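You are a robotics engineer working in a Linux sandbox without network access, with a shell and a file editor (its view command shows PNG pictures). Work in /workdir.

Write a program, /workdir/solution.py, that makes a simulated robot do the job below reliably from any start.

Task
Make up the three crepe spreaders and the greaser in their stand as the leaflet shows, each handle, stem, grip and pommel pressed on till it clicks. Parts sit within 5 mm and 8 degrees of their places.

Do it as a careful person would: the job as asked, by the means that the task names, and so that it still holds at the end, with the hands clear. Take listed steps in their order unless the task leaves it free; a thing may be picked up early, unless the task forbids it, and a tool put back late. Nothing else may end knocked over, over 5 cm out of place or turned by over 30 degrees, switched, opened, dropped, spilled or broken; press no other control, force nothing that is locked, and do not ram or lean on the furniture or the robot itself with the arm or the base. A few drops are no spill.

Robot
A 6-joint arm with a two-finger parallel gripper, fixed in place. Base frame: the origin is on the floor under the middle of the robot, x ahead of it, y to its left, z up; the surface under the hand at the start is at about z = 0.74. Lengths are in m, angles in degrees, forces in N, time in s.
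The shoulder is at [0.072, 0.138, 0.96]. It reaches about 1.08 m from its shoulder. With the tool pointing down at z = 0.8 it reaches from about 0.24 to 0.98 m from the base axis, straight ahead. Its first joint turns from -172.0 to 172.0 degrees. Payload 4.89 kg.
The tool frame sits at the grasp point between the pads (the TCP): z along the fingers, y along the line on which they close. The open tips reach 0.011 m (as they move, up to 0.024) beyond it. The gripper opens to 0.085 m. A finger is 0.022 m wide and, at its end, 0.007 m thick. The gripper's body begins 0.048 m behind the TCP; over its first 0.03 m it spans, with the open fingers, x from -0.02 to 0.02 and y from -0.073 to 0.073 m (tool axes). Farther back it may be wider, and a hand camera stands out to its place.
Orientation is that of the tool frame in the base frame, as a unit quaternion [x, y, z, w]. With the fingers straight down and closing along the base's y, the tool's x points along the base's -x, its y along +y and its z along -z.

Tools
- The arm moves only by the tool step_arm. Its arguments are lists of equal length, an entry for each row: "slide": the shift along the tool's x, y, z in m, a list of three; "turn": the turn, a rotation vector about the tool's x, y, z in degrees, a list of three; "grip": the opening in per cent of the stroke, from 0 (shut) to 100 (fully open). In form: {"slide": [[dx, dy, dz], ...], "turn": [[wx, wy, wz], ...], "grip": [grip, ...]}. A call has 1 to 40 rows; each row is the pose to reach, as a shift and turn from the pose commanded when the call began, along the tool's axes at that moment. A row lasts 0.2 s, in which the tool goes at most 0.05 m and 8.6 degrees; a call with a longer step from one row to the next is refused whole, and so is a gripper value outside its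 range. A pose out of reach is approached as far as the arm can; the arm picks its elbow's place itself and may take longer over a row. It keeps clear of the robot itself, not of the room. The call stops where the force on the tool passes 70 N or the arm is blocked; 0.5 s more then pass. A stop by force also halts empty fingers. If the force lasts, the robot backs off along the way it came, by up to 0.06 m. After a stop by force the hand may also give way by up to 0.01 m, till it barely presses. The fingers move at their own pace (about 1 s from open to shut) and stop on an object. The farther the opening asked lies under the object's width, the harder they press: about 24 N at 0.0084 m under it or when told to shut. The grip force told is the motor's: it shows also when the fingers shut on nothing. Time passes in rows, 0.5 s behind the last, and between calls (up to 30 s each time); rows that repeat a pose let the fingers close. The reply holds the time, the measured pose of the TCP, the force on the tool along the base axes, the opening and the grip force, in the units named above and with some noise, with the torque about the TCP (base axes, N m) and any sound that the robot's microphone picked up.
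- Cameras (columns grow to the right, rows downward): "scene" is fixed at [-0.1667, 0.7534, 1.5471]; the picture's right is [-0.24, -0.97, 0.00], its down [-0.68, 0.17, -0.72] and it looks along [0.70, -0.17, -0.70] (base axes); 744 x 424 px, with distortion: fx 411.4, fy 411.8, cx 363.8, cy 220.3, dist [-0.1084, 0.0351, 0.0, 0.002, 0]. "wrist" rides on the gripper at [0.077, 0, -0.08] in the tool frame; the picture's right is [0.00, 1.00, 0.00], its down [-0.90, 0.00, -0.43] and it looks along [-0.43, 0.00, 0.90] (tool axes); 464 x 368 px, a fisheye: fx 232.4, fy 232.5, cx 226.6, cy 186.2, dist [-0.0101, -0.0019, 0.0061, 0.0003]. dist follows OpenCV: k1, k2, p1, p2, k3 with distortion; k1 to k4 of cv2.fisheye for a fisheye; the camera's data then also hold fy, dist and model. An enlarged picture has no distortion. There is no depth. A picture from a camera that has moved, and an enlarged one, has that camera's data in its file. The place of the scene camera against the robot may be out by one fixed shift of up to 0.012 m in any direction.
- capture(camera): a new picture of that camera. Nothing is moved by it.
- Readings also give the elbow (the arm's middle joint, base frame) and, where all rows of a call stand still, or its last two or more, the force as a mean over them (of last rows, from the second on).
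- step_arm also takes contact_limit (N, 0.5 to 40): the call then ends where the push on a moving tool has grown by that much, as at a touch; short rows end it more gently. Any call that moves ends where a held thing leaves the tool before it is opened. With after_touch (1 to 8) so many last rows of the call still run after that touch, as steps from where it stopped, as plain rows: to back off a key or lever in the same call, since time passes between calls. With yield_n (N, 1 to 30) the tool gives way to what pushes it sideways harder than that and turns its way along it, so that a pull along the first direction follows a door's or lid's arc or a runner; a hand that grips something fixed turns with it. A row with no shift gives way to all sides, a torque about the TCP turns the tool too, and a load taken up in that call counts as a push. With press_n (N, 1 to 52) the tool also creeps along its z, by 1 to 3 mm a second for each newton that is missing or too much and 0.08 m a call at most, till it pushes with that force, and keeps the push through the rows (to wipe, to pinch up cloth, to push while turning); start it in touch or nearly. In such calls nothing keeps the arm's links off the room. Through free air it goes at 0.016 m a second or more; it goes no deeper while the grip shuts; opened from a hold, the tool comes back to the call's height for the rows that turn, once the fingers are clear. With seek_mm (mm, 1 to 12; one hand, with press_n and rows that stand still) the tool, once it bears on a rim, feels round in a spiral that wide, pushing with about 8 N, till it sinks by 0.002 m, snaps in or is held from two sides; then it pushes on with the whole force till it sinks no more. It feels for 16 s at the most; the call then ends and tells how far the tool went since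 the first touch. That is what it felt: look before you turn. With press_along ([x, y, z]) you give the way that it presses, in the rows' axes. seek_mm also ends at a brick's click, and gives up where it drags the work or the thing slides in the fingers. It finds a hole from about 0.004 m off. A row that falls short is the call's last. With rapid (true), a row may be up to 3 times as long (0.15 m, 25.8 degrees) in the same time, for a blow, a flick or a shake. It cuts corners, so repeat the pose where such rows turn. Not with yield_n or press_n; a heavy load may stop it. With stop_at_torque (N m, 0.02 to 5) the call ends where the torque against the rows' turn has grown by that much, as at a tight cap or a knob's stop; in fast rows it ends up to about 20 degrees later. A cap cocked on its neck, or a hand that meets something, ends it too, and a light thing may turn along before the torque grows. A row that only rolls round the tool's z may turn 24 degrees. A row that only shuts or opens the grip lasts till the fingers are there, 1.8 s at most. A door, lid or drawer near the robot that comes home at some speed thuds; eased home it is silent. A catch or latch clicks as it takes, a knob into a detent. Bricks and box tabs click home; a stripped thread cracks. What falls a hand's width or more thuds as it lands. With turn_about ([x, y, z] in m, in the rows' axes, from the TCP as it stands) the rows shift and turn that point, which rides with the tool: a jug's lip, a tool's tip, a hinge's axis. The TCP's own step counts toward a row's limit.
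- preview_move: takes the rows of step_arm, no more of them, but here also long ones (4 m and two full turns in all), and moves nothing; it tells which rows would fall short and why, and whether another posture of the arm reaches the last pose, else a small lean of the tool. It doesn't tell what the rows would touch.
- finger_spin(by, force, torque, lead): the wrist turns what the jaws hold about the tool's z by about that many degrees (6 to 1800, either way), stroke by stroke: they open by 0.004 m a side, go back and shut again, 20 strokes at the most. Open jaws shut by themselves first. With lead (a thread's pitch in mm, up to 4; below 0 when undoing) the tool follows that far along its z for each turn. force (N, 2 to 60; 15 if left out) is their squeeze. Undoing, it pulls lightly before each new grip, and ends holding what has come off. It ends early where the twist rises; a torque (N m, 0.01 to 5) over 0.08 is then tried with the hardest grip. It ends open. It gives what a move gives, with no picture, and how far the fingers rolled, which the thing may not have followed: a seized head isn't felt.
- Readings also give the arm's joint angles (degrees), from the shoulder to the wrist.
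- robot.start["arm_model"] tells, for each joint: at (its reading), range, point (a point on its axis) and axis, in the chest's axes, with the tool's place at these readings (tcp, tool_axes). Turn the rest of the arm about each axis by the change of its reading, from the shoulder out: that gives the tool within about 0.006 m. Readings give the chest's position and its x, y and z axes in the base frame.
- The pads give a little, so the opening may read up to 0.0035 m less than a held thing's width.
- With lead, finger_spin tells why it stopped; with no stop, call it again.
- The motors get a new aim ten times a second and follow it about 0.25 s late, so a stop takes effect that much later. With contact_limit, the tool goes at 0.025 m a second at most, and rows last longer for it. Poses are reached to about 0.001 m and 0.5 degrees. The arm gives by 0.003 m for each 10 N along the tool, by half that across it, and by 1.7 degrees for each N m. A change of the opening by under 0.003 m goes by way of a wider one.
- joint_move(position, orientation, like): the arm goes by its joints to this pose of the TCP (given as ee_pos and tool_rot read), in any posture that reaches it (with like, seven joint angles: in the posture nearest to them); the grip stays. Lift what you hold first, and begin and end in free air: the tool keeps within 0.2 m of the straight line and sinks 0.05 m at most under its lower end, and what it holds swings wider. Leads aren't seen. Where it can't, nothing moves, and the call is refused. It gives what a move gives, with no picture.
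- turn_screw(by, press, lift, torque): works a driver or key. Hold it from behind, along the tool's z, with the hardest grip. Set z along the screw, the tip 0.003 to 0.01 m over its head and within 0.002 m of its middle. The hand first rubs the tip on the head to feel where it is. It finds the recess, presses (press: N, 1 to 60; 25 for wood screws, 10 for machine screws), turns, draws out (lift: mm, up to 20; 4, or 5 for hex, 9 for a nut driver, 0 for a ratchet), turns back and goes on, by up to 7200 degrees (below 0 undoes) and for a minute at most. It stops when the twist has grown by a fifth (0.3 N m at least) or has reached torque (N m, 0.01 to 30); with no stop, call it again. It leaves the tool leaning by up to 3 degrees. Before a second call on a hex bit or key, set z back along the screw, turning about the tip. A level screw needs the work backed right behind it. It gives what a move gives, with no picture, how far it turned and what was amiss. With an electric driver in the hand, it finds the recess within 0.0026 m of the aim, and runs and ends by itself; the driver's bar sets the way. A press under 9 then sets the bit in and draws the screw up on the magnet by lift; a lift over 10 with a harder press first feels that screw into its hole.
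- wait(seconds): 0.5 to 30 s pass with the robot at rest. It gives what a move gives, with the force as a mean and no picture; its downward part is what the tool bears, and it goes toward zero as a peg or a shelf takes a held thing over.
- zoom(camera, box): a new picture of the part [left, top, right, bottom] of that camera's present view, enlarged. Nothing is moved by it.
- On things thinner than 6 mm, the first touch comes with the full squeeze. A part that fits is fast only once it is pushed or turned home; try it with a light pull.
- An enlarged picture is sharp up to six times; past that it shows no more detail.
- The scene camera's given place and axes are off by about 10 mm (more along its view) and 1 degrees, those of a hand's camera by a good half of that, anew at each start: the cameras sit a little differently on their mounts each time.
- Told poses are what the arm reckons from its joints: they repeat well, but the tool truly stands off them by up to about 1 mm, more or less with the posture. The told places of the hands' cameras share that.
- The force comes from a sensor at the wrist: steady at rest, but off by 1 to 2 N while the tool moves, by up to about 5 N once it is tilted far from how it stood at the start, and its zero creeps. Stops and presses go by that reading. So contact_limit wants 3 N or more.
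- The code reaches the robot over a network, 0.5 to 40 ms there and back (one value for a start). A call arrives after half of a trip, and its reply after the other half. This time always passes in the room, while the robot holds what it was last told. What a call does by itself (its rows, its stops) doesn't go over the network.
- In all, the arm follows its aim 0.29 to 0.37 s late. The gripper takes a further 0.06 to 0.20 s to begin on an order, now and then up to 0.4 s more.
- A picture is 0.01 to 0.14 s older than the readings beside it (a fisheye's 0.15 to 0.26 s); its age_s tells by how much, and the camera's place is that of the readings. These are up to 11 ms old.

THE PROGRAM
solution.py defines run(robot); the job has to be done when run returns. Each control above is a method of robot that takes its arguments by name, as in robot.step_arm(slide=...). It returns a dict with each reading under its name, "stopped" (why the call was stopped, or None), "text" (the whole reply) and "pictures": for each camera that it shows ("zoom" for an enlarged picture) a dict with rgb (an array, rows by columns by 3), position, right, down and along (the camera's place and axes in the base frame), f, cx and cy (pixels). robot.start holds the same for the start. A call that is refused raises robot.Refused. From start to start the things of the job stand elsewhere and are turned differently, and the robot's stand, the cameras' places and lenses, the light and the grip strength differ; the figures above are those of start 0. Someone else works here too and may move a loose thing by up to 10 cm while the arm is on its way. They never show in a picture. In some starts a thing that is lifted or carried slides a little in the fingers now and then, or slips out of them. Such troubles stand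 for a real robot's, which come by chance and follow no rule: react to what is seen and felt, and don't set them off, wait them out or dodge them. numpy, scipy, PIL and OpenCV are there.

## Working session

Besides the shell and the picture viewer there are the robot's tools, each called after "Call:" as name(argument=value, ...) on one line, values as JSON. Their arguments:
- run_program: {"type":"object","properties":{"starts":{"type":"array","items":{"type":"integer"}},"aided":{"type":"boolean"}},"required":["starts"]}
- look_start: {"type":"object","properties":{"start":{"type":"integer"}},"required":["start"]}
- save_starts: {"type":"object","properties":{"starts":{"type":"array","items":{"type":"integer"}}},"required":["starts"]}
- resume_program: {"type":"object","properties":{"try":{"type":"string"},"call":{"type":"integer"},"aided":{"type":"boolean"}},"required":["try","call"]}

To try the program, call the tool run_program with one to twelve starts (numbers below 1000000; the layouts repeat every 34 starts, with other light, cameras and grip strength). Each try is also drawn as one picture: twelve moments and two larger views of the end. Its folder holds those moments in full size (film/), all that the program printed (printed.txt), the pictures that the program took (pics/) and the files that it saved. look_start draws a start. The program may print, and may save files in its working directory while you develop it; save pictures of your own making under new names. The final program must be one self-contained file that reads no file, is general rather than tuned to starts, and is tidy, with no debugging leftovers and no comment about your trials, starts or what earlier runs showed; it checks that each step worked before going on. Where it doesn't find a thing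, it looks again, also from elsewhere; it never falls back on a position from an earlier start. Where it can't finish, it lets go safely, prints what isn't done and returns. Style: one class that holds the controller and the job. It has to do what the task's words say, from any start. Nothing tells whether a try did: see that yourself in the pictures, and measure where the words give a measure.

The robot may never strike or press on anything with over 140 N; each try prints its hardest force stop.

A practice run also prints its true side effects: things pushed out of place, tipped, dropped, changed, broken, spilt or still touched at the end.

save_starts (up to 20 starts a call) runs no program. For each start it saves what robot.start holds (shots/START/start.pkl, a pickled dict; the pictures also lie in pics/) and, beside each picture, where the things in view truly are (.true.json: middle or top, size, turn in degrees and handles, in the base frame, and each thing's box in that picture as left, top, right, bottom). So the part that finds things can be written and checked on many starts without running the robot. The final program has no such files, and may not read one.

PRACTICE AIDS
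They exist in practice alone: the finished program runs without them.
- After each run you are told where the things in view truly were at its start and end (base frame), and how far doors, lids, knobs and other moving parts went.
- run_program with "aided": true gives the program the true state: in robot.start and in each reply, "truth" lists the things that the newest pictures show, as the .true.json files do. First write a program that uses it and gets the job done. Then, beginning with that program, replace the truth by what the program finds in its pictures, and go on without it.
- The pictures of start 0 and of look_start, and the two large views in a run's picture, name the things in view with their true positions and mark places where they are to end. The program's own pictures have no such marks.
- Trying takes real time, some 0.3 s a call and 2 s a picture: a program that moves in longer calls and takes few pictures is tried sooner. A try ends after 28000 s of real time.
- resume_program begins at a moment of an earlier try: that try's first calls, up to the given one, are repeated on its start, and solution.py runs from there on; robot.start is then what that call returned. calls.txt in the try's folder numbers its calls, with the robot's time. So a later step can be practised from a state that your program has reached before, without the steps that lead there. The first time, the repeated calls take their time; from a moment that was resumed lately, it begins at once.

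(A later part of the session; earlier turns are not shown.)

```bash
cd /workdir && cat src/head.py src/vision.py src/things.py
```

```text
"""Makes up three crepe spreaders and a greaser in their stand, in the order of the leaflet."""
from itertools import permutations, product
from types import SimpleNamespace as NS

import cv2
import numpy as np
from scipy.ndimage import gaussian_filter1d
from scipy.optimize import least_squares
from scipy.spatial import ConvexHull
from scipy.spatial.transform import Rotation as Rot

MM = 0.001
X, Y, UP = np.eye(3)

# The stand, in its own frame: (x, bar length) of each slot, the well, and their heights.
SLOTS = ((-0.112, 0.12), (-0.045, 0.15), (0.022, 0.18))
WELL_X, SEAT_Y = 0.098, 0.006
STAND_TOP, SLOT_FLOOR, WELL_FLOOR = 0.032, 0.014, 0.021

# The drilled block that holds the handles and the stem: x of its holes, and the height of the parts' feet.
RACK_HOLES, RACK_FLOOR = (-0.0902, -0.0316, 0.0261), 0.008
RACK_STEM, RACK_STEM_FLOOR = 0.088, 0.02

# Each colour as boxes: spans of the three tints, relative to the table top.
COLOURS = {
    'table': [((-0.07, 0.14), (-0.09, 0.09), (-1.2, 0.6))],
    'stand': [((-0.32, -0.05), (-0.02, 0.27), (-2.5, -0.1))],
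    'wood': [((-0.36, 0.06), (0.16, 0.7), (-0.12, 2)), ((-0.3, 0.06), (0.21, 0.7), (-1.2, 2))],
    'red': [((0.25, 2), (-0.3, 0.3), (-2, 2))],
    'green': [((-2, -0.55), (0.1, 1.2), (-2, 2))],
    'blue': [((-2, -0.45), (-2, -0.33), (-2, 2))],
    'black': [((-0.6, -0.17), (-0.35, 0.02), (-3, -0.05)), ((-0.6, -0.04), (-0.35, 0.04), (-3, -0.5))],
    'pale': [((-0.55, -0.22), (-0.2, 0.14), (-0.15, 2))],
    'steel': [((-0.6, -0.14), (-0.25, 0.14), (-0.7, 2))],
}
GREYS = ('black', 'pale', 'steel')

STROKE = 0.085           # the gripper's widest opening
LEAST_BEND = 12          # degrees that the elbow keeps from straight
PAD_DEPTH = 0.014        # from the finger tips to the point of the pads that holds a part
PAD_HALF = 0.011         # half the width of a pad
FINGER_GAP = 0.016       # how much wider than a part the fingers open
LEAST_SPAN = 0.6         # the share of a part's width under which the fingers are empty
AWKWARD = 14             # the cost of a grasp from which on it is better to set a part down and grip it anew
HOVER = 0.05             # how far over a grasp or a seat the hand stops to look
# Offsets (ahead, aside, spin) by which one try after another feels for a seat, in units of the part's play.
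PROBES = ((0, 0, 0), (0, 0, 0), (1, 0, 0), (-1, 0, 0), (0, 1, 0), (0, -1, 0), (2, 0, 1), (-2, 0, -1), (0, 0, 0))
TILTS = np.arange(-172.5, 181, 7.5)
# ---------------------------------------------------------------- shapes

def lathe(*rings):
    """A convex round body from (radius, height) rings in mm."""
    a = np.linspace(0, 2 * np.pi, 48, endpoint=False)
    cloud = np.concatenate([np.c_[r * np.cos(a), r * np.sin(a), np.full(len(a), z)] for r, z in rings])
    return NS(cloud=cloud * MM, round=True)


def brick(x, y, z, bevel=0.0):
    """A box from its three (low, high) spans in mm, with bevelled edges."""
    cloud = [[s[k] + (0 if axis == j else bevel * (1 - 2 * k)) for j, (s, k) in enumerate(zip((x, y, z), corner))]
             for corner in np.ndindex(2, 2, 2) for axis in range(3)]
    return NS(cloud=np.unique(cloud, axis=0) * MM, round=False)


def frame(p=(0, 0, 0), R=None):
    T = np.eye(4)
    T[:3, 3] = p
    if R is not None:
        T[:3, :3] = R
    return T


def turn(axis, degrees):
    return Rot.from_rotvec(np.multiply.outer(np.radians(degrees), axis)).as_matrix()


SPINS = np.stack([frame(R=R) for R in turn(UP, np.arange(0, 360, 7.5))])


def carry(T, points):
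    return points @ T[:3, :3].T + T[:3, 3]


def yaw_of(T):
    return np.degrees(np.arctan2(T[1, 0], T[0, 0]))


def lean_of(T):
    return np.degrees(np.arccos(np.clip(T[2, 2], -1, 1)))


def wrap(degrees):
    return (degrees + 180) % 360 - 180


def nudged(T, x, pivot):
    """T shifted by x[:3] and turned by the rotation vector x[3:] about the pivot."""
    R = Rot.from_rotvec(x[3:]).as_matrix()
    return frame(pivot + x[:3] - R @ pivot, R) @ T


def between(A, B, shares):
    """Poses on the straight way from A to B."""
    w = Rot.from_matrix(B[:3, :3] @ A[:3, :3].T).as_rotvec()
    return [nudged(A, np.r_[B[:3, 3] - A[:3, 3], w] * share, A[:3, 3]) for share in shares]


def apart(A, B):
    """The distance and the angle between two poses."""
    return np.linalg.norm(B[:3, 3] - A[:3, 3]), np.degrees(Rot.from_matrix(B[:3, :3] @ A[:3, :3].T).magnitude())


def raised(T, height):
    return frame(UP * height) @ T


# ---------------------------------------------------------------- pictures

def tints(rgb):
    """Red over green, green over blue and brightness, all as logarithms."""
    log = np.log(np.asarray(rgb, np.float32) + 4)
    return np.stack([log[..., 0] - log[..., 1], log[..., 1] - log[..., 2], log.mean(-1)], -1)


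def likeness(tint, colour):
    """How well tints, taken relative to the table top, match a colour: 0 to 1."""
    soft = np.array([0.05, 0.05, 0.2], np.float32)
    inside = [(np.minimum(tint - low, high - tint) / soft).min(-1)
              for low, high in np.array(COLOURS[colour], np.float32).transpose(0, 2, 1)]
    return np.clip(0.5 + np.max(inside, 0), 0, 1)


def place_of(picture):
    return frame(picture['position'], Rot.from_matrix(np.c_[picture['right'], picture['down'], picture['along']]).as_matrix())


def project(view, points):
    q = (points - view.T[:3, 3]) @ view.T[:3, :3]
    x = q[..., :2] / np.maximum(q[..., 2:], 0.004)
    if view.dist is not None:
        r2 = np.minimum((x * x).sum(-1, keepdims=True), 1.6)
        x = x * (1 + view.dist[0] * r2 + view.dist[1] * r2 * r2)
    return x * view.f + view.centre


def ground(view, pixel, z):
    """The point at height z that a pixel of an undistorted picture shows."""
    ray = view.T[:3, :3] @ np.r_[(np.asarray(pixel) - view.centre) / view.f, 1]
    return view.T[:3, 3] + ray * (z - view.T[2, 3]) / min(ray[2], -0.05)


def sample(image, uv):
    """Values of an image at pixel places of any shape; nought outside it."""
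    flat = np.clip(uv.reshape(-1, 2), -9, 9999).astype(np.float32)
    rows = np.resize(flat, (max(1, -(-len(flat) // 512)), 512, 2))
    out = cv2.remap(image, rows, None, cv2.INTER_LINEAR)
    return out.reshape((-1,) + image.shape[2:])[:len(flat)].reshape(uv.shape[:-1] + image.shape[2:])


def paint(view, clouds, grow=0):
    """The mask of what convex clouds of points cover in a picture."""
    mask = np.zeros(view.rgb.shape[:2], np.uint8)
    for cloud in clouds:
        if ((cloud - view.T[:3, 3]) @ view.T[:3, 2]).max() > 0.01:
            corners = np.clip(project(view, cloud), -20000, 20000)
            cv2.fillConvexPoly(mask, cv2.convexHull(np.round(corners).astype(np.int32)), 1)
    if grow:
        kernel = np.ones((2 * abs(grow) + 1,) * 2, np.uint8)
        mask = cv2.dilate(mask, kernel) if grow > 0 else cv2.erode(mask, kernel)
    return mask


def clouds_of(thing, T=None, floor=-np.inf):
    """The corners of a thing's convex pieces, as far as they stand out of what it is sunk in."""
    clouds = [carry(thing.T if T is None else T, body.cloud) for body in thing.bodies]
    return [np.maximum(cloud, [-np.inf, -np.inf, floor]) for cloud in clouds if cloud[:, 2].max() > floor + 0.001]


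def outline(view, thing, T):
    """Points on a thing's outline and their outward normals in the picture."""
    clouds = clouds_of(thing, T)
    points, normals = [], []
    hulls = [cv2.convexHull(project(view, cloud).astype(np.float32), returnPoints=False)[:, 0] for cloud in clouds]
    for k, (cloud, hull) in enumerate(zip(clouds, hulls)):
        ring = cloud[np.r_[hull, hull[0]]]
        uv = project(view, ring)
        edge = np.diff(uv, axis=0)
        run = np.r_[0, np.cumsum(np.linalg.norm(edge, axis=1) + 1e-9)]
        at = np.linspace(0, run[-1], int(np.clip(run[-1] / 3, 24, 220)), endpoint=False)
        i = np.searchsorted(run, at, 'right') - 1
        share = ((at - run[i]) / (run[i + 1] - run[i]))[:, None]
        depth = np.maximum((ring - view.T[:3, 3]) @ view.T[:3, 2], 0.004)[:, None]
        share = share * depth[i] / (share * depth[i] + (1 - share) * depth[i + 1])
        point = ring[i] * (1 - share) + ring[i + 1] * share
        normal = edge[i, ::-1] * [1, -1] / (run[i + 1] - run[i])[:, None]
        spot = project(view, point)
        normal *= np.sign(((spot - uv.mean(0)) * normal).sum(1))[:, None]
        free = sample(paint(view, clouds[:k] + clouds[k + 1:], 2), spot) == 0
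        points.append(point[free])
        normals.append(normal[free])
    return np.concatenate(points), np.concatenate(normals)


def rims(view, T):
    """Points on the edges of the stand's top, their normals, and which lie on its outer edge."""
    rows = []
    for x, y, w, l in [(x, SEAT_Y, 0.0096, l / 2 + 0.0009) for x, l in SLOTS] + [(0, 0, 0.15, 0.11)]:
        outer = w > 0.1
        for s in (-1, 1):
            rows += [(x + s * w, y + t, s, 0, outer) for t in np.linspace(0.003 - l, l - 0.003, 30)]
            rows += [(x + t, y + s * l, 0, s, outer) for t in np.linspace(0.003 - w, w - 0.003, 30 if outer else 8)]
    for a in np.linspace(0, 2 * np.pi, 48, endpoint=False):
        rows.append((WELL_X + 0.0285 * np.cos(a), SEAT_Y + 0.0285 * np.sin(a), np.cos(a), np.sin(a), False))
    rows = np.array(rows, float)
    points = carry(T, np.c_[rows[:, :2], np.full(len(rows), STAND_TOP)])
    out = rows[:, 2:4] @ T[:3, :2].T
    spot = project(view, points)
    along = project(view, points + 1e-4 * np.cross(UP, out)) - spot
    normals = along[:, ::-1] * [1, -1] / (np.linalg.norm(along, axis=1)[:, None] + 1e-12)
    normals *= np.sign(((project(view, points + 1e-4 * out) - spot) * normals).sum(1))[:, None]
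    outer = rows[:, 4] > 0
    keep = ~outer | (((view.T[:3, 3] - points) * out).sum(1) < -0.005)
    return points[keep], normals[keep], outer[keep]


def brow(view, thing, T):
    """Points on the near edge of a handle's top, and their normals in the picture, which point across that top."""
    eye = carry(np.linalg.inv(T), view.T[:3, 3]) - UP * thing.height
    count = 13 if eye[2] > 0.3 * np.linalg.norm(eye) else 0
    out = turn(UP, np.degrees(np.arctan2(eye[1], eye[0])) + np.linspace(-50, 50, 13))[:count, :, 0]
    points = carry(T, out * 0.0053 + UP * thing.height)
    along = project(view, points + 1e-4 * np.cross(UP, out) @ T[:3, :3].T) - project(view, points)
    return points, along[:, ::-1] * [1, -1] / np.linalg.norm(along, axis=1)[:, None]


def edges(view, thing, T, reach, hidden, floor=-np.inf):
    """Where a picture shows a thing's edges, searched within reach (m) of where T puts them."""
    if thing.kind == 'stand':
        points, normals, outer = rims(view, T)
    else:
        points, normals = outline(view, thing, T)
        count = len(points)
        if thing.kind == 'handle':
            points, normals = (np.concatenate(pair) for pair in zip((points, normals), brow(view, thing, T)))
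        outer = np.arange(len(points)) < count
    spot = project(view, points)
    far = np.linalg.norm(points - view.T[:3, 3], axis=1)
    keep = (points[:, 2] > floor) & (sample(1 - hidden, spot) > 0) & (spot.min(1) > 5) & (spot < np.subtract(hidden.shape[::-1], 6)).all(1)
    points, normals, outer, spot, far = (a[keep] for a in (points, normals, outer, spot, far))
    if not len(points):
        return NS(points=points, normals=normals, at=spot, good=outer)
    scale = view.f / np.median(far)
    span = float(np.clip(reach * scale, 2.5, 90))
    deep = int(np.clip((0.009 if thing.colour == 'black' else 0.005) * scale, 6, 90))
    steps = np.arange(-span - deep / 2, span + 3.01, 0.5)
    line = spot[:, None] + normals[:, None] * steps[:, None]
    side = (normals[:, ::-1] * [1, -1])[:, None]
    rgb = sum(sample(view.rgb, line + side * k) for k in (-1.2, 0, 1.2)) / 3
    slope = gaussian_filter1d(np.sqrt(rgb + 4), 1.6, axis=1, order=1) * 2
    tint = tints(gaussian_filter1d(rgb, 1.6, axis=1)) - view.table
    if thing.kind == 'stand':
        score = np.where(outer[:, None], slope[..., 0] + slope[..., 2] - 2 * slope[..., 1], slope.mean(-1) * 1.7)
    else:
        like = likeness(tint, thing.colour)
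        within = np.max([np.roll(like, k, 1) for k in np.linspace(4, deep, 5).astype(int)], 0)
        beyond = np.roll(like, -5, 1)
        score = np.linalg.norm(slope, axis=-1) * within * np.where(outer[:, None], 1 - 0.85 * beyond, beyond)
        if thing.colour == 'black':
            score *= np.where(slope.sum(-1) > 0, 1, 0.3)
    score[:, :deep] = score[:, -5:] = 0
    score *= sample(1 - hidden, line)
    i = np.clip((score / (1 + (steps / span) ** 2)).argmax(1), 5, len(steps) - 6)
    row = np.arange(len(i))
    sharp = score if thing.kind == 'stand' else np.linalg.norm(slope, axis=-1)
    i = i - 2 + np.stack([sharp[row, i + k] for k in range(-2, 3)]).argmax(0)
    a, b, c = (sharp[row, i + k] for k in (-1, 0, 1))
    offset = steps[i] + np.clip(0.25 * (a - c) / np.minimum(a - 2 * b + c, -1e-6), -0.5, 0.5)
    good = (score.max(1) > 0.12) & (b >= np.maximum(a, c))
    return NS(points=points, normals=normals, at=spot + normals * offset[:, None], good=good)


def fit(sights, thing, T, slack, reach, floor=-np.inf, about=None):
    """Fits a thing's pose to its edges in some sights: each a picture and the pieces that hide things in it.

    slack tells how far it may be from T: three shifts (m) and three turns (degrees) in the frame about.
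    Returns the pose, the share of the visible edge that bears it out, and the length of that edge in points.
    """
    about = frame(carry(T, thing.middle)) if about is None else about
    basis = np.kron(np.eye(2), about[:3, :3]) * np.r_[slack[:3], np.radians(slack[3:])]
    pivot = about[:3, 3]
    views, hidden = zip(*[(view, view.hand | paint(view, covers, 3)) for view, covers in sights])
    x, pose, share, count = np.zeros(6), T, 0.0, 0
    for span in [reach * 0.55 ** k for k in range(12) if reach * 0.55 ** k > 0.0007] + [0.0007] * 2:
        found = [edges(view, thing, pose, span, mask, floor) for view, mask in zip(views, hidden)]
        count = sum(len(e.good) for e in found)
        if sum(e.good.sum() for e in found) < 8:
            return NS(T=pose, share=0.0, count=count)
        local = [carry(np.linalg.inv(pose), e.points[e.good]) for e in found]

        def misfit(x):
            moved = nudged(T, basis @ x, pivot)
            return np.concatenate([((project(view, carry(moved, p)) - e.at[e.good]) * e.normals[e.good]).sum(1)
                                   for view, p, e in zip(views, local, found)])

        scale = max(0.8, 0.35 * span * views[0].f / np.linalg.norm(pivot - views[0].T[:3, 3]))
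        r = misfit(x)
        J = np.stack([misfit(x + 1e-3 * e) - r for e in np.eye(6)], 1) / 1e-3
        step = np.zeros(6)
        for _ in range(6):
            weight = 1 / (1 + ((r + J @ step) / scale) ** 2) ** 1.5 / (2 * scale) ** 2
            step = -np.linalg.solve((J.T * weight) @ J + np.eye(6), (J.T * weight) @ r + x)
        x = x + step
        pose = nudged(T, basis @ x, pivot)
        share = float((abs(misfit(x)) < 2 * scale).sum() / count)
    return NS(T=pose, share=share, count=count)


# ---------------------------------------------------------------- the things of the job

def new_thing(name, kind, colour, bodies, hole=None, **more):
    """A thing made of convex bodies; hole is the height and radius of a bore in one of its ends."""
    cloud = np.concatenate([body.cloud for body in bodies])
    size = np.cbrt(sum(np.ptp(body.cloud, axis=0).prod() for body in bodies))
    return NS(name=name, kind=kind, colour=colour, bodies=bodies, hole=hole, cloud=cloud, size=size,
              middle=(cloud.min(0) + cloud.max(0)) / 2, height=cloud[:, 2].max(), round=bodies[0].round,
              T=None, on=None, home=False, last_seen=None, doubts=0, **more)


def new_part(name, kind, colour, bodies, base, seat, depth, width, holds, rests, hole=None):
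    """A part that goes depth into or over its base, to the pose seat in the base's frame.

    It is gripped across its width, at one of the heights in holds, and stays on a table in the attitudes in rests.
    """
    part = new_thing(name, kind, colour, bodies, hole, base=base, seat=seat, depth=depth, width=width, rests=rests,
                     clicks=kind not in ('bar', 'puck'), misses=0)
    part.grasps = grasps_of(part, holds)
    return part


def new_fixtures():
    stand = new_thing('stand', 'stand', 'stand', [brick((-150, 150), (-110, 110), (0, 32))])
    rack = new_thing('rack', 'rack', 'wood', [brick((-120, 120), (-32, 32), (0, 36))])
    card = NS(cloud=np.array([[x, y, z] for x in (-210, 210) for y, z in ((-96.5, 0), (37.5, 265))]) * MM, round=False)
    return stand, rack, new_thing('leaflet', 'leaflet', 'pale', [card])


def new_parts(stand):
    """The parts, in the order of the leaflet's steps."""
    bars, handles, grips = [], [], []
    any_way = list(turn(Y, [0, 90, 180]))
    for (x, length), size, colour, tall in zip(SLOTS, ('short', 'medium', 'long'), ('red', 'green', 'blue'),
                                               (124, 149, 174)):
        block = [brick((-length / 2 / MM, length / 2 / MM), (-9, 9), (0, 40), 1.1)]
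        bars.append(new_part(f'{size} bar', 'bar', 'wood', block, stand, frame([x, SEAT_Y, SLOT_FLOOR], turn(UP, 90)),
                             0.018, 0.018, [0.036, 0.039, 0.02], any_way + [turn(X, 90)], (0.04, 0.005)))
        dowel = [lathe((5.5, 14), (6.5, 15), (6.5, tall - 1.2), (5.3, tall)), lathe((3.8, 0), (4.8, 1), (4.8, 14))]
        handles.append(new_part(f'{size} handle', 'handle', 'wood', dowel, bars[-1], frame([0, 0, 0.026]),
                                0.014, 0.013, np.r_[tall - 20, tall - 12, tall - 45:8:-16] * MM, [turn(Y, 90)]))
        cap = [lathe((10.4, 0), (11.5, 2), (11.5, 29.7), (9.5, 33.5))]
        grips.append(new_part(f'{colour} grip', 'grip', colour, cap, handles[-1], frame([0, 0, (tall - 26) * MM]),
                              0.026, 0.023, [0.021, 0.025, 0.012], any_way, (0.0, 0.0065)))
    felt = [lathe((26.3, 0), (27.5, 1.2), (27.5, 26.8), (26.3, 28))]
    puck = new_part('felt puck', 'puck', 'pale', felt, stand, frame([WELL_X, SEAT_Y, WELL_FLOOR]),
                    0.011, 0.055, [0.028, 0.022, 0.014, 0.006], any_way, (0.028, 0.005))
    pin = [lathe((25.4, 16), (26, 16.6), (26, 18.5), (25.4, 19.1)), lathe((6, 19), (6, 73), (5, 74)),
           lathe((3.5, 0), (4.5, 1), (4.5, 16))]
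    stem = new_part('greaser stem', 'stem', 'steel', pin, puck, frame([0, 0, 0.012]),
                    0.016, 0.012, [0.056, 0.066, 0.044], turn(Y, [36, 110]))
    knob = [lathe((10, 5), (15.6, 13.7), (17, 24), (12, 32.7)), lathe((10, 0), (10, 5))]
    pommel = new_part('black pommel', 'pommel', 'black', knob, stem, frame([0, 0, 0.058]),
                      0.016, 0.033, [0.023, 0.012], turn(Y, [0, 68, 95, 180]))
    return bars[::-1] + handles[::-1] + grips[::-1] + [puck, stem, pommel]


def rack_seats(part):
    """The poses in the rack's frame at which a part may stand in it."""
    if part.kind == 'handle':
        return [frame([x, 0, RACK_FLOOR]) for x in RACK_HOLES]
    return [frame([RACK_STEM, 0, RACK_STEM_FLOOR])] if part.kind == 'stem' else []


def resting(thing, R, point):
    """The pose of a thing that is turned by R and rests on a level surface, its middle over a point of it."""
    return frame(np.r_[(point - R @ thing.middle)[:2], point[2] - (thing.cloud @ R[2]).min()], R)


def squared(thing, R):
    """An attitude rid of a round thing's spin, and set level if it is nearly so."""
    if thing.round:
        R = R @ turn(UP, np.degrees(np.arctan2(R[2, 1], R[2, 0])))
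    up = R @ np.where(abs(R[2]) < 0.09, 0, R[2])
    return Rot.from_rotvec(np.cross(up, UP) / np.linalg.norm(up)).as_matrix() @ R


def grasps_of(part, holds):
    """The ways to grip a part, cheapest first: the tool's pose in the part's frame, the width, and a cost."""
    grasps = []

    def add(point, R, width, cost):
        grasps.append(NS(G=frame(point, R) @ frame([0, 0, PAD_DEPTH - tip_reach(width)]), width=width, cost=cost))

    shifts = (0,) if part.round else (0, -0.02, 0.02, -0.04, 0.04)
    for tilt in TILTS:
        R, cost = tool_axes(0, tilt), abs(tilt) / 12 + 0.2 * (tilt < 0)
        cos, sin = abs(R[2, 2]), abs(R[0, 2])
        for rank, height in enumerate(holds):
            for shift in shifts:
                add([shift, 0, height], R, part.width, cost + min(0.5 * rank ** 2, rank + 1) + abs(shift) * 40)
            # A thin part that lies flat has to be taken with the very tips.
            short = PAD_DEPTH * sin + PAD_HALF * cos + 0.002 - part.width / 2
            if part.round and short > 0 and sin > 0.45:
                add([-np.sign(tilt) * short, 0, height], R, part.width, cost + min(0.5 * rank ** 2, rank + 1) + 4)
        # Between two bars, only the upper end of a grip is to be had.
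        if part.kind == 'grip' and cos > 0.8:
            add(part.middle - UP * np.sign(R[2, 2]) * (part.height / 2 + 0.004), R, part.width, cost + 6)
        # A low part that lies on its side can be taken across its height.
        if part.height < 0.05 and abs(tilt) < 65:
            short = PAD_DEPTH * cos + PAD_HALF * sin + 0.003 - part.width / 2
            for side, shift in product((90, -90), shifts):
                point = part.middle + turn(X, side) @ [shift, 0, short]
                add(point, turn(X, side) @ R, part.height, cost + abs(shift) * 40 + 4)
    return sorted(grasps, key=lambda grasp: grasp.cost)


def mouth_of(part):
    """Points round the place where a part enters its base, in the frame of the seated part."""
    if part.kind == 'bar':
        half = part.bodies[0].cloud[:, 0].max()
        return np.array([[x, y, part.depth] for x in np.linspace(-half, half, 7) for y in (-0.01, 0.01)])
    radius = 0.028 if part.kind in ('puck', 'stem') else 0.008
    return turn(UP, np.arange(0, 360, 30))[:, :, 0] * radius + UP * part.depth


def squashed(part, hold, width):
    """A part as it looks between the fingers, which squash felt."""
    if part.kind != 'puck':
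        return part
    across, squash = hold[1, :3], max(0.0, 1 - (width + 0.0005) / part.width)
    cloud = part.cloud - squash * np.outer((part.cloud - part.middle) @ across, across)
    return NS(**{**vars(part), 'bodies': [NS(cloud=cloud, round=True)]})


def solids_of(thing, T):
    """A thing as boxes with rounded upright edges: (pose, half sizes, radius). The leaflet brings the wall along."""
    if thing.kind == 'leaflet':
        return [(T @ frame([0, -0.0295, 0.1325], turn(X, -26.8)), np.array([0.213, 0.003, 0.151]), 0.0),
                (T @ frame([0, 0.04, 0.09]), np.array([0.213, 0.06, 0.09]), 0.0),
                (T @ frame([0, 0.3, 0.5]), np.array([0.45, 0.19, 0.5]), 0.0)]
    solids = []
    for body in thing.bodies:
        low, high = body.cloud.min(0), body.cloud.max(0)
        half = (high - low) / 2
        solids.append((T @ frame((low + high) / 2), half * UP if body.round else half, half[0] * body.round))
    return solids


def gap_to(solids, centres, radii):
    """The least gap between each set of balls and the solids."""
    gap = np.full(centres.shape[:-2], 1.0)
    for T, half, radius in solids:
        q = abs((centres - T[:3, 3]) @ T[:3, :3]) - half
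        flat = np.hypot(np.maximum(q[..., 0], 0), np.maximum(q[..., 1], 0)) - radius
        gap = np.minimum(gap, (np.hypot(np.maximum(flat, 0), np.maximum(q[..., 2], 0)) - radii).min(-1))
    return gap


def balls_of(thing):
    """Balls (x, y, z, radius) that fill a part."""
    balls = []
    for T, half, radius in solids_of(thing, np.eye(4)):
        half = half + [radius, radius, 0]
        r = max(half.min(), 0.006)
        spans = [np.linspace(r - h, h - r, int(np.ceil((h - r) / r)) + 1) if h > r else [0] for h in half]
        spots = np.stack(np.meshgrid(*spans), -1).reshape(-1, 3)
        if radius:
            spots[:, :2] *= np.minimum(1, (radius - r) / (np.hypot(*spots[:, :2].T) + 1e-9)).clip(0)[:, None]
        balls.append(np.c_[carry(T, spots), np.full(len(spots), r)])
    return np.concatenate(balls)


# ---------------------------------------------------------------- the hand

def tip_reach(opening):
    """How far the finger tips stand beyond the tool's origin."""
    return 0.024 - 0.0572 + np.sqrt(0.0572 ** 2 - (opening / 2 - 0.0058) ** 2)


def hand_balls(opening, tip):
    """Balls (x, y, z, radius) round the hand and its camera, in the tool frame; the radii include a margin."""
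    y, knee, heel = opening / 2, 0.056 + opening * 0.085, -0.06 - opening * 0.2
    finger = [(0.009, y + 0.004, tip - 0.002, 0.004), (0.008, y + 0.009, tip - 0.007, 0.0055)]
    finger += [(0.005, y + 0.006, tip - k, 0.008) for k in (0.008, 0.018, 0.028)]
    finger += [(0.009, y + 0.009, tip - 0.047, 0.013), (0.005, y + 0.024, tip - 0.047, 0.014),
               (0.005, (y + 0.024 + knee) / 2, (tip - 0.047 + heel) / 2, 0.015), (0.005, knee, heel, 0.017),
               (0.007, y / 2 + 0.013, tip / 2 - 0.066, 0.018), (0.003, 0.045, -0.09, 0.022),
               (0.002, 0.013, -0.07, 0.024)]
    balls = [(sx * x, sy * y, z, r) for x, y, z, r in finger for sx in (-1, 1) for sy in (-1, 1)]
    balls += [(0.083, 0, -0.092, 0.029), (0.052, 0, -0.105, 0.02), (-0.042, 0, -0.094, 0.027), (-0.042, 0, -0.112, 0.027)]
    balls += [(0, 0, z, 0.048) for z in np.arange(-0.105, -0.28, -0.028)]
    return np.array(balls)


def hand_clouds(opening):
    """Convex pieces of the hand that hide things from its camera."""
    y, tip, knee, heel = opening / 2, tip_reach(opening), 0.056 + opening * 0.085, -0.06 - opening * 0.2
    pieces = [[(0.011, y, tip), (0.011, y + 0.008, tip), (0.011, y, tip - 0.038), (0.011, y + 0.014, tip - 0.038)],
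              [(0.0135, y + 0.006, tip - 0.042), (0.0135, y + 0.031, tip - 0.042), (0.0135, knee + 0.008, heel + 0.004),
               (0.0135, knee, heel - 0.01)],
              [(0.0195, y + 0.001, tip - 0.046), (0.0195, y + 0.012, tip - 0.041), (0.0195, y + 0.018, tip - 0.05),
               (0.0195, 0.005, -0.085), (0.0195, 0.022, -0.085)],
              [(0.017, 0, -0.06), (0.017, 0.03, -0.06), (0.036, 0, -0.085), (0.036, 0.045, -0.085)]]
    return [np.array([(sx * x, sy * y, z) for x, y, z in piece for sx in (-1, 1)]) for piece in pieces for sy in (-1, 1)]


def tool_axes(heading, tilt=0.0):
    """The tool's axes with its camera looking along heading and its fingers leaning that way by tilt."""
    return turn(UP, heading) @ turn(Y, 180 - tilt)
```

```bash
cd /workdir && cat src/detect.py src/job0.py src/plan.py
```

```text
# ---------------------------------------------------------------- finding things from scratch

def table_tint(rgb):
    """The tints of the table top, which fills more of the picture than anything else so red."""
    tint = tints(cv2.GaussianBlur(rgb, (0, 0), 1.2)).reshape(-1, 3)
    red = tint[(tint[:, 0] > 0.22) & (tint[:, 0] - tint[:, 1] > 0.17) & (tint[:, 2] > 3.4)]
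    return np.median(red, 0) if len(red) > 0.03 * len(tint) else None


def colour_map(view, colour):
    if view.tint is None:
        view.tint = tints(cv2.GaussianBlur(view.rgb, (0, 0), 0.8)) - view.table
    return likeness(view.tint, colour)


def plan_of(view, image, centre, radius, cell, heights, unknown=0.0):
    """The ground plan round centre of what an image marks at all the given heights."""
    axis = np.arange(-int(radius / cell), int(radius / cell) + 1) * cell
    x, y = np.meshgrid(centre[0] + axis, centre[1] + axis)
    marked = np.where(view.hand > 0, np.float32(0), image - np.float32(unknown))
    spots = [project(view, np.stack([x, y, np.full_like(x, z)], -1)) for z in heights]
    return np.min([sample(marked, uv) + np.float32(unknown) for uv in spots], 0)


def scan(plans, centre, cell, size, angles, score):
    """Slides and turns a pattern over ground plans; gives the best score, place and angle.

    score gets a function mean(plan, x0, x1, y0, y1) of boxes that lie within size of the pattern's middle.
    """
    half, pad = len(plans[0]) // 2, int(size / cell) + 2
    n = 2 * half + 1
    best = (-np.inf, None, None)
    for angle in angles:
        R = turn(UP, angle)[:2, :2]
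        M = np.c_[R, half - R @ [half + pad, half + pad]]
        sums = [cv2.integral(cv2.warpAffine(plan, M, (n + 2 * pad,) * 2, flags=cv2.INTER_LINEAR | cv2.WARP_INVERSE_MAP),
                             sdepth=cv2.CV_32F) for plan in plans]

        def mean(k, *box):
            x0, x1, y0, y1 = (int(np.floor(v / cell + 1)) + pad for v in box)
            part = [sums[k][y:y + n, x:x + n] for y in (y0, y1) for x in (x0, x1)]
            return (part[0] - part[1] - part[2] + part[3]) / ((x1 - x0) * (y1 - y0))

        values = score(mean)
        row, column = np.unravel_index(values.argmax(), values.shape)
        if values[row, column] > best[0]:
            best = (float(values[row, column]), centre[:2] + R @ [column - half, row - half] * cell, angle)
    return best


def ring(mean, k, x, y, width):
    """The means over the four strips that border a box with the half sizes x and y."""
    return (mean(k, x, x + width, -y, y), mean(k, -x - width, -x, -y, y),
            mean(k, -x, x, y, y + width), mean(k, -x, x, -y - width, -y))


def spot_stand(view, centre, radius, table_z):
    """Roughly where the stand is: a brown slab with table top round it."""
    plans = [plan_of(view, colour_map(view, colour), centre, radius, 0.01, [table_z + 0.016])
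             for colour in ('stand', 'table')]
    value, place, angle = scan(plans, centre, 0.01, 0.22, range(0, 180, 10), lambda mean: (
        mean(0, -0.14, 0.14, -0.1, 0.1) + sum(ring(mean, 1, 0.17, 0.13, 0.03)) / 4))
    return frame([*place, table_z], turn(UP, angle)) if value > 1.1 else None


def match_stand(view, centre, radius, table_z, angles):
    """The stand's pose by the pattern of its dark slots."""
    top = [table_z + STAND_TOP]
    slab = plan_of(view, colour_map(view, 'stand'), centre, radius + 0.19, 0.003, top, 0.5)
    shade = view.tint[..., 2]
    dark = np.clip(cv2.morphologyEx(shade, cv2.MORPH_BLACKHAT, np.ones((int(view.f / 9) | 1,) * 2)) * 2, 0, 1)
    plans = [slab, plan_of(view, dark, centre, radius + 0.19, 0.003, top)]

    def score(mean):
        total = mean(0, -0.145, 0.145, -0.105, 0.105) - sum(ring(mean, 0, 0.155, 0.115, 0.015)) / 8
        for x, length in SLOTS:
            span = SEAT_Y - length / 2, SEAT_Y + length / 2
            total = total + (mean(1, x - 0.009, x + 0.009, *span) - mean(1, x + 0.012, x + 0.03, *span) / 2
                             - mean(1, x - 0.03, x - 0.012, *span) / 2) / 3
        return total

    value, place, angle = scan(plans, centre, 0.003, 0.18, angles, score)
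    return frame([*place, table_z], turn(UP, angle)) if value > 0.9 else None


def match_leaflet(view, centre, radius, table_z, facing):
    """The leaflet's pose by its lower edge, which faces the robot."""
    plans = [plan_of(view, colour_map(view, colour), centre, radius, 0.005, [table_z]) for colour in ('pale', 'table')]
    value, place, angle = scan(plans, centre, 0.005, 0.27, facing - 90 + np.arange(-60, 61, 3), lambda mean: (
        np.minimum(mean(0, -0.2, 0, 0.003, 0.018), mean(0, 0, 0.2, 0.003, 0.018)) - mean(0, -0.2, 0.2, -0.02, -0.004)
        + (mean(1, 0.22, 0.26, -0.005, 0.012) + mean(1, -0.26, -0.22, -0.005, 0.012)) / 2))
    return frame([*place, table_z], turn(UP, angle)) @ frame([0, 0.0965, 0]) if value > 0.8 else None


def blobs(mask, least=12):
    count, labels, stats, middles = cv2.connectedComponentsWithStats(mask.astype(np.uint8))
    return [NS(middle=middles[k], area=stats[k, 4], mask=labels == k) for k in range(1, count) if stats[k, 4] >= least]


def match_box(view, image, thing, centre, radius, floor):
    """The pose near centre at which an upright box best fills a marked patch of the picture, or None."""
    x, y, height = thing.cloud.max(0)
    plans = [plan_of(view, image, centre, radius + x, 0.002, floor + np.array([0.003, height - 0.003]), 0.5)]

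    def score(mean):
        around = ring(mean, 0, x + 0.004, y + 0.003, 0.008)
        return (np.minimum(mean(0, -x, 0, -y, y), mean(0, 0, x, -y, y))
                - np.maximum(around[0], around[1]) - (around[2] + around[3]) / 2)

    value, place, angle = scan(plans, centre, 0.002, x + 0.02, np.arange(0, 180, 3), score)
    return frame([*place, floor], turn(UP, angle)) if value > 0.3 else None


def agreement(view, thing, T, covers=(), floor=-np.inf):
    """How fully a thing's colour fills its outline, less how far it spills over; and how much of it shows."""
    clouds = clouds_of(thing, T, floor)
    shape = paint(view, clouds)
    free = (view.hand | paint(view, covers, 1)) == 0
    areas = [cv2.contourArea(cv2.convexHull(project(view, cloud).astype(np.float32))) for cloud in clouds]
    shown = min(1.0, (shape * free).sum() / max([1, *areas]))
    if shown < 0.05:
        return 0.0, 0.0
    like = colour_map(view, thing.colour)
    wide = int(np.clip(np.sqrt(shape.sum()) / 6, 4, 20))
    border = (paint(view, clouds, wide) > paint(view, clouds, wide // 2)) & free
    return float(like[(shape > 0) & free].mean() - (like[border].mean() if border.any() else 0)), float(shown)


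def hollow(view, thing, T, covers):
    """Whether a thing's hole shows where T puts it: from -1 (no) to 1 (yes), and 0 if it cannot be seen from here."""
    if thing.hole is None:
        return 0.0
    height, radius = thing.hole
    sight = carry(np.linalg.inv(T), view.T[:3, 3]) - UP * height
    rings = np.multiply.outer([0.25, 0.6, 1.5], turn(UP, np.arange(0, 360, 20))[:, :, 0]) * radius
    spots = project(view, carry(T, rings + UP * height))
    free = sample(1 - (view.hand | paint(view, covers)), spots).mean()
    if sight[2] * (1 if height else -1) < 0.3 * np.linalg.norm(sight) or free < 0.8:
        return 0.0
    shade = sample(view.tint, spots)[..., 2]
    return float(np.clip((np.median(shade[2]) - np.percentile(shade[:2], 30) - 0.25) / 0.15, -1, 1))


def skin_of(thing, count, rng):
    """Points spread evenly over a thing's surface, as seen from its middle, and the normals there."""
    corners = np.concatenate([body.cloud[ConvexHull(body.cloud).simplices] for body in thing.bodies])
    normals = np.cross(corners[:, 1] - corners[:, 0], corners[:, 2] - corners[:, 0])
    areas = np.linalg.norm(normals, axis=1)
    k = np.searchsorted(np.cumsum(areas), (np.arange(count) + 0.5) / count * areas.sum())
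    points = (corners[k] * rng.dirichlet([1, 1, 1], count)[..., None]).sum(1)
    return points - thing.middle, normals[k] / areas[k, None]


def match_solid(sights, thing, centre, radius, floor):
    """Poses of any attitude at which a thing best fills the marked patches of several pictures, best first.

    Each sight is a picture, the patches in it, and a mask of what may hide things.
    """
    rng = np.random.default_rng(0)
    gains = []
    for view, patches, hidden in sights:
        outside = cv2.distanceTransform((patches < 0.5).astype(np.uint8), cv2.DIST_L2, 3)
        far = np.log1p(outside * np.linalg.norm(centre - view.T[:3, 3]) / view.f / 0.003)
        gains.append(np.maximum(2 * patches - 1 - 0.4 * far, hidden - 1.0).astype(np.float32) + 0.5)
    points, normals = skin_of(thing, 250, rng)
    count = 240
    R = Rot.from_quat(rng.normal(size=(count, 4))).as_matrix()
    p = centre + rng.uniform(-1, 1, (count, 3)) * [radius, radius, 0.03] + UP * 0.03
    for spread in np.geomspace(1, 0.03, 36):
        noise = rng.normal(size=(8, len(p), 6)) * spread * rng.uniform(0, 1, (8, len(p), 1))
        noise[0] = 0
        turned = Rot.from_rotvec(noise[..., 3:].reshape(-1, 3)).as_matrix().reshape(8, -1, 3, 3) @ R
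        shifted = p + noise[..., :3] * 0.04
        clouds = points @ turned.swapaxes(2, 3) + shifted[..., None, :]
        value = np.minimum(clouds[..., 2].min(-1) - floor + 0.001, 0) * 100
        for (view, _, _), gain in zip(sights, gains):
            way = centre - view.T[:3, 3]
            facing = abs(way / np.linalg.norm(way) @ turned @ normals.T)
            value += ((sample(gain, project(view, clouds)) - 0.5) * facing).mean(-1)
        keep = np.argsort(-value.max(0))[:max(40, int(count * spread ** 0.6))]
        R, p = (values[value.argmax(0)[keep], keep] for values in (turned, shifted))
    poses = []
    for attitude, place in zip(R, p):
        if all(abs(attitude[:, 2] @ T[:3, 2]) < 0.9 for T in poses):
            poses.append(frame(place - attitude @ thing.middle, attitude))
    return poses[:3]

# ---------------------------------------------------------------- the controller and the job

class Job:
    def __init__(self, robot):
        self.robot = robot
        self.arm = self.measure_arm()
        self.stand, self.rack, self.leaflet = new_fixtures()
        self.parts = new_parts(self.stand)
        for part in self.parts:
            part.on = self.rack if rack_seats(part) else None
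        self.things = [self.stand, self.rack, self.leaflet] + self.parts
        self.table_z = 0.74
        self.unexplored = [(frame([0, 0, self.table_z]), np.array([2, 2, 0.27]), 0.0)]
        self.held = self.hold = self.span = None
        self.stances = {}
        self.opening = STROKE
        self.clicks = 0
        self.note(robot.start)
        self.fisheye = robot.start['pictures']['wrist']
        tool = frame(self.T[:3, 3], np.dot(robot.start['arm_model']['tool_axes'], robot.start['chest axes']).T)
        self.lens = np.linalg.inv(tool) @ place_of(self.fisheye)
        self.mount = np.eye(4)
        self.table = None
        self.overviews = []

    # ------------------------------------------------------------ moving

    def note(self, reply):
        self.T = frame(reply['ee_pos'], Rot.from_quat(reply['tool_rot']).as_matrix())
        self.width = reply['grip_width']
        self.bumped = 'passed its limit' in str(reply.get('stopped'))
        self.clicks += str(reply.get('heard')).count('snap')
        return reply

    def follow(self, poses, **options):
        """Takes the tool through close poses; tells whether it got to the last one without a stop."""
        while len(poses):
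            steps = []
            for a, b in zip([self.T, *poses], poses):
                far, angle = apart(a, b)
                count = int(max(far / 0.046, angle / 7.8)) + 1
                steps += between(a, b, np.arange(1, count + 1) / count)
            rows = np.linalg.inv(self.T) @ steps[:40]
            turns = Rot.from_matrix(rows[:, :3, :3]).as_rotvec(degrees=True)
            count = int((np.maximum.accumulate(np.linalg.norm(turns, axis=1)) < 150).sum())
            reply = self.note(self.robot.step_arm(slide=rows[:count, :3, 3].tolist(), turn=turns[:count].tolist(),
                                                  grip=[100 * self.opening / STROKE] * count, **options))
            self.check_hold()
            if reply['stopped']:
                return False
            poses = steps[count:]
        return True

    def check_hold(self):
        """Breaks off what is being done if the part has slipped out of the fingers."""
        part = self.held
        if part is not None and self.width < LEAST_SPAN * self.span:
            part.T, self.held = self.T @ self.hold, None
            self.forget(part, 2)
            raise InterruptedError(f'The {part.name} slipped out of the fingers.')

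    def slide(self, goal, step, rest=0, **options):
        far, angle = apart(self.T, goal)
        count = int(max(far / step, angle / 4)) + 1
        return self.follow(between(self.T, goal, [*np.arange(1, count + 1) / count] + [1] * rest), **options)

    def settle(self, goal, within=0.0003):
        """Goes straight to a near pose, and corrects what the motors leave over."""
        for _ in range(4):
            far, angle = apart(self.T, goal)
            if (far < within and angle < 600 * within) or not self.slide(goal, 0.01, rest=1):
                break

    def fingers(self, opening):
        self.opening = opening
        self.follow([self.T])

    def course(self, goal, height, detour=None):
        """Rows from here up to a height, round the first joint or by a detour, and down to the goal."""
        ends = np.stack([self.T, goal])
        x, y, z = (ends[:, :3, 3] - self.arm.pivot * [1, 1, 0]).T
        azimuth = np.degrees(np.arctan2(y, x))
        first, last = np.c_[azimuth, np.hypot(x, y), z, np.einsum('nij,nj->ni', turn(UP, -azimuth), ends[:, :3, 2]),
                            self.roll_of(ends, self.posture(ends[:, :3, 3], ends[:, :3, 2]))]
        knots = [first, first.copy(), last.copy(), last]
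        knots[1][2], knots[2][2] = max(height, z[0]), max(height, z[1])
        if detour is not None:
            knots.insert(2, first + (last - first) * detour.share)
            knots[2][:3] = self.azimuth(detour.point), detour.radius, knots[1][2]
        rows, pace = [], 0.04 if self.held is None else 0.025
        for a, b in zip(knots, knots[1:]):
            d = abs(b - a)
            far = np.linalg.norm([np.radians(d[0]) * max(a[1], b[1]), d[1], d[2]])
            angle = np.degrees(np.linalg.norm(d[3:6])) * 1.5 + abs(b[0] - a[0] - b[6] + a[6]) + d[0] / 3
            count = int(np.ceil(1.5 * max(far / pace, angle / 7) - 0.01))
            t = np.arange(1, count + 1)[:, None] / max(count, 1)
            rows.append(a + (b - a) * t * t * (3 - 2 * t))
        rows = np.concatenate(rows + [[last, last]])
        R = turn(UP, rows[:, 0])
        p = self.arm.pivot * [1, 1, 0] + R[:, :, 0] * rows[:, 1:2] + UP * rows[:, 2:3]
        axis = np.einsum('nij,nj->ni', R, rows[:, 3:6] / np.linalg.norm(rows[:, 3:6], axis=1)[:, None])
        for _ in range(4):
            joints = self.posture(p, axis)
            p = p - joints.out * np.maximum(joints.excess - 0.0004, 0)[:, None]
        roll = np.radians(rows[:, 6:])
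        across = np.cross(joints.fore_axis, axis) * np.sin(roll) - joints.fore_axis * np.cos(roll)
        return np.stack([frame(at, np.c_[x, np.cross(z, x), z]) for at, x, z in zip(p, across, axis)])

    def balls(self, opening=None):
        """Balls round the hand and what it holds."""
        if self.held is None:
            opening = max(self.width, opening or 0)
            return hand_balls(min(opening, STROKE), tip_reach(min(self.width, self.opening)))
        load = balls_of(self.held)
        return np.r_[hand_balls(self.span, tip_reach(self.span)), np.c_[carry(self.hold, load[:, :3]), load[:, 3]]]

    def detours(self, goal):
        """Points over the open table by which a held part can go round things and stay low, the nearest first."""
        start, way = self.T[:3, 3], (goal[:3, 3] - self.T[:3, 3]) * [1, 1, 0]
        if self.held is None or np.linalg.norm(way) < 0.12:
            return []
        aside, detours = np.cross(UP, way) / np.linalg.norm(way), []
        for off, share in product((0, 0.06, -0.06, 0.12, -0.12, 0.18, -0.18), (0.5, 0.75, 0.25, 1.0, 0.0)):
            point = start + way * share + aside * off
            radius = np.linalg.norm((point - self.arm.pivot)[:2])
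            if radius > 0.4 and self.open_table(point, 0.08) > 0.5:
                detours.append(NS(point=point, share=share, radius=radius))
        return detours

    def route(self, goal, opening=None):
        """The lowest course to the goal that keeps clear of everything, or None."""
        balls, solids = self.balls(opening), self.solids()
        ends = self.room(np.stack([self.T, goal]), balls, solids, False)
        blind = any(thing.T is None for thing in self.things)
        best, lowest = (-np.inf, None), goal[2, 3] if blind else min(self.T[2, 3], goal[2, 3])
        for height, detour in product(lowest + np.arange(0, 0.45, 0.025), [None] + self.detours(goal)):
            rows = self.course(goal, height, detour)
            poses = np.concatenate([between(a, b, [0.5, 1]) for a, b in zip([self.T, *rows], rows)])
            wanted, least = 0.018, 0.003
            for end, gap in zip((self.T, goal), ends):
                off = poses - end
                wanted = np.minimum(wanted, gap - 0.002 + 0.1 * np.linalg.norm(off[:, :3, 3], axis=1))
                # A tight place is only entered or left straight from above.
                plumb = (abs(off[:, :2, 3]).max(1) < 0.002) & (abs(off[:, :3, :3]).max((1, 2)) < 0.02)
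                least = np.where(plumb, np.minimum(least, gap - 0.002), least)
            gaps = self.room(poses, balls, solids, False)
            spare = (gaps - wanted).min()
            if spare > best[0] + 0.0005 and (gaps > least).all():
                best = (spare, rows)
            if best[0] >= 0:
                break
        return best[1]

    def travel(self, goal, opening=None):
        """Goes to a pose in free air; tells whether it arrived."""
        for _ in range(3):
            rows = self.route(goal, opening)
            if rows is None:
                return False
            self.opening = self.opening if opening is None else opening
            self.follow(rows)
            if self.bumped:
                raise RuntimeError('the arm ran into something that it had not seen')
            far, angle = apart(self.T, goal)
            if far < 0.006 and angle < 2:
                return True
        return False

    # ------------------------------------------------------------ the arm's reach and room

    def measure_arm(self):
        start = self.robot.start
        model = start['arm_model']
        points, side = np.array(model['point']), np.array(model['axis'][1])
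        across = (points - points[0]) @ side
        flat = points - np.outer(across, side)
        return NS(pivot=points[0] + start['chest position'], upper=np.linalg.norm(flat[3] - flat[1]),
                  fore=np.linalg.norm(flat[4] - flat[3]), upper_side=across[1], fore_side=across[3],
                  wrist_side=across[5], wrist=0.1, tool=np.linalg.norm(points[6] - model['tcp']) + 0.1,
                  roll=model['range'][6][1] - 6)

    def posture(self, p, z):
        """The arm's joints for tool places p and tool axes z; excess is how far they lie out of reach."""
        arm = self.arm
        wrist = p - arm.tool * z
        rel = wrist - arm.pivot
        pan = np.arctan2(rel[:, 1], rel[:, 0]) - np.arcsin(np.minimum(1, arm.wrist_side / np.hypot(*rel[:, :2].T)))
        out = np.stack([np.cos(pan), np.sin(pan), 0 * pan], 1)
        side = np.cross(UP, out)
        fore_axis = np.cross(z, side)
        swing = np.linalg.norm(fore_axis, axis=1)
        fore_axis /= swing[:, None] + 1e-9
        knuckle = wrist - arm.wrist * fore_axis
        r, h = ((knuckle - arm.pivot) * out).sum(1), knuckle[:, 2] - arm.pivot[2]
        longest = (arm.upper + arm.fore) * np.cos(np.radians(LEAST_BEND / 2))
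        bend = np.arccos(np.clip((r * r + h * h - arm.upper ** 2 - arm.fore ** 2) / (2 * arm.upper * arm.fore), -1, 1))
        lift = np.arctan2(r, h) - np.arctan2(arm.fore * np.sin(bend), arm.upper + arm.fore * np.cos(bend))
        elbow = arm.pivot + arm.upper * (np.sin(lift)[:, None] * out + np.cos(lift)[:, None] * UP)
        return NS(out=out, side=side, fore_axis=fore_axis, wrist=wrist, knuckle=knuckle, elbow=elbow,
                  excess=r - np.sqrt(np.maximum(longest ** 2 - h * h, 0)), cramped=(r < 0.2) | (swing < 0.35))

    def roll_of(self, poses, joints):
        x, z = poses[:, :3, 0], poses[:, :3, 2]
        return np.degrees(np.arctan2((np.cross(x, joints.fore_axis) * z).sum(1), -(joints.fore_axis * x).sum(1)))

    def room(self, poses, balls, solids, strict=True):
        """For each tool pose the gap that hand and arm leave to the table and the solids; -1 if out of reach."""
        arm = self.arm
        j = self.posture(poses[:, :3, 3], poses[:, :3, 2])
        ok = (j.excess < 0.0005) & ~j.cramped & (abs(self.roll_of(poses, j)) < arm.roll) if strict else j.excess < 0.003
        hand = np.einsum('nij,kj->nki', poses[ok, :3, :3], balls[:, :3]) + poses[ok, None, :3, 3]
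        wrist, knuckle, elbow, side, axis = (a[ok, None] for a in (j.wrist, j.knuckle, j.elbow, j.side, j.fore_axis))
        fore_end = knuckle + (arm.fore_side - arm.wrist_side) * side
        links = [(wrist, knuckle - 0.025 * axis, 5, 0.053), (knuckle, fore_end - 0.015 * side, 6, 0.053),
                 (fore_end, elbow + arm.fore_side * side, 12, 0.056), (elbow, elbow + 0.15 * side, 4, 0.075),
                 (elbow + arm.upper_side * side, arm.pivot + arm.upper_side * side, 10, 0.066)]
        limbs = np.concatenate([a + (b - a) * np.linspace(0, 1, n)[:, None] for a, b, n, _ in links], 1)
        centres = np.concatenate([hand, limbs], 1)
        radii = np.concatenate([balls[:, 3]] + [np.full(n, r) for _, _, n, r in links])
        gap = np.full(len(poses), -1.0)
        gap[ok] = np.min([gap_to(solids, centres, radii), gap_to(self.unexplored, hand, balls[:, 3]),
                          (centres[..., 2] - radii).min(-1) - self.table_z], 0)
        return gap

    def solids(self, moved=None):
        """All that stands on the table, with the things in moved at other poses."""
        poses = [(thing, (moved or {}).get(thing.name, thing.T)) for thing in self.things if thing is not self.held]
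        return [solid for thing, T in poses if T is not None for solid in solids_of(thing, T)]

    # ------------------------------------------------------------ choosing grasps

    def seat_of(self, part):
        """Where a part belongs; it stands square to the stand however its base is seen to lean."""
        seat = part.base.T @ part.seat
        return frame(seat[:3, 3], turn(UP, yaw_of(seat)))

    def stance(self, part, T, G, width, solids, daring=0.0, spare=FINGER_GAP):
        """The best tool pose that holds a part at T with the grasp G, and what it costs (None: there is none).

        daring is how far the margin round the hand may be cut into, spare how much wider than the part it opens.
        """
        poses = T @ SPINS[::1 if part.round else len(SPINS) // 2] @ G
        slant = abs(poses[:, 2, 1])
        poses = poses[(poses[:, 2, 2] < -0.35) & (slant < min(slant.min() + 0.1, 0.75))]
        balls = hand_balls(width + spare, tip_reach(width))
        gap = np.ones(len(poses))
        for rise in np.linspace(0, HOVER, 4):
            if len(poses):
                gap = np.minimum(gap, self.room(raised(poses, rise), balls, solids))
                poses, gap = poses[gap > -daring], gap[gap > -daring]
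        if not len(poses):
            return None, np.inf
        wide = self.room(poses, balls[balls[:, 3] > 0.01], solids)
        joints = self.posture(poses[:, :3, 3], poses[:, :3, 2])
        cost = (np.maximum(0.015 - wide, 0) * 120 - np.minimum(gap, 0) * 1000 + abs(poses[:, 2, 1]) * 10
                + np.maximum(joints.excess + 0.012, 0) * 50 + abs(self.roll_of(poses, joints)) / 300
                + np.maximum(poses[:, 2, 2] + 0.7, 0) * 12)
        return poses[cost.argmin()], cost.min()

    def plan_move(self, part, start, goal, daring, limit=np.inf):
        """The cheapest grasp that serves at the start and at the goal, if there is one, for less than limit; or None."""
        spares = (FINGER_GAP / 2 if daring else FINGER_GAP, FINGER_GAP)
        ends = [(T, spare, self.solids({part.name: T}), self.stances.setdefault((T.tobytes(), daring, spare), {}))
                for T, spare in zip((start, goal), spares) if T is not None]
        best = None
        for k, grasp in enumerate(part.grasps):
            if grasp.cost >= limit:
                break
            cost, poses = grasp.cost, []
            for T, spare, solids, known in ends:
                if cost < limit:
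                    if k not in known:
                        known[k] = self.stance(part, T, grasp.G, grasp.width, solids, daring, spare)
                    poses.append(known[k][0])
                    cost += known[k][1]
            if cost < limit:
                best = NS(pick=poses[0], width=grasp.width, opening=grasp.width + spares[0], cost=cost, daring=daring)
                limit = cost
        return best
```

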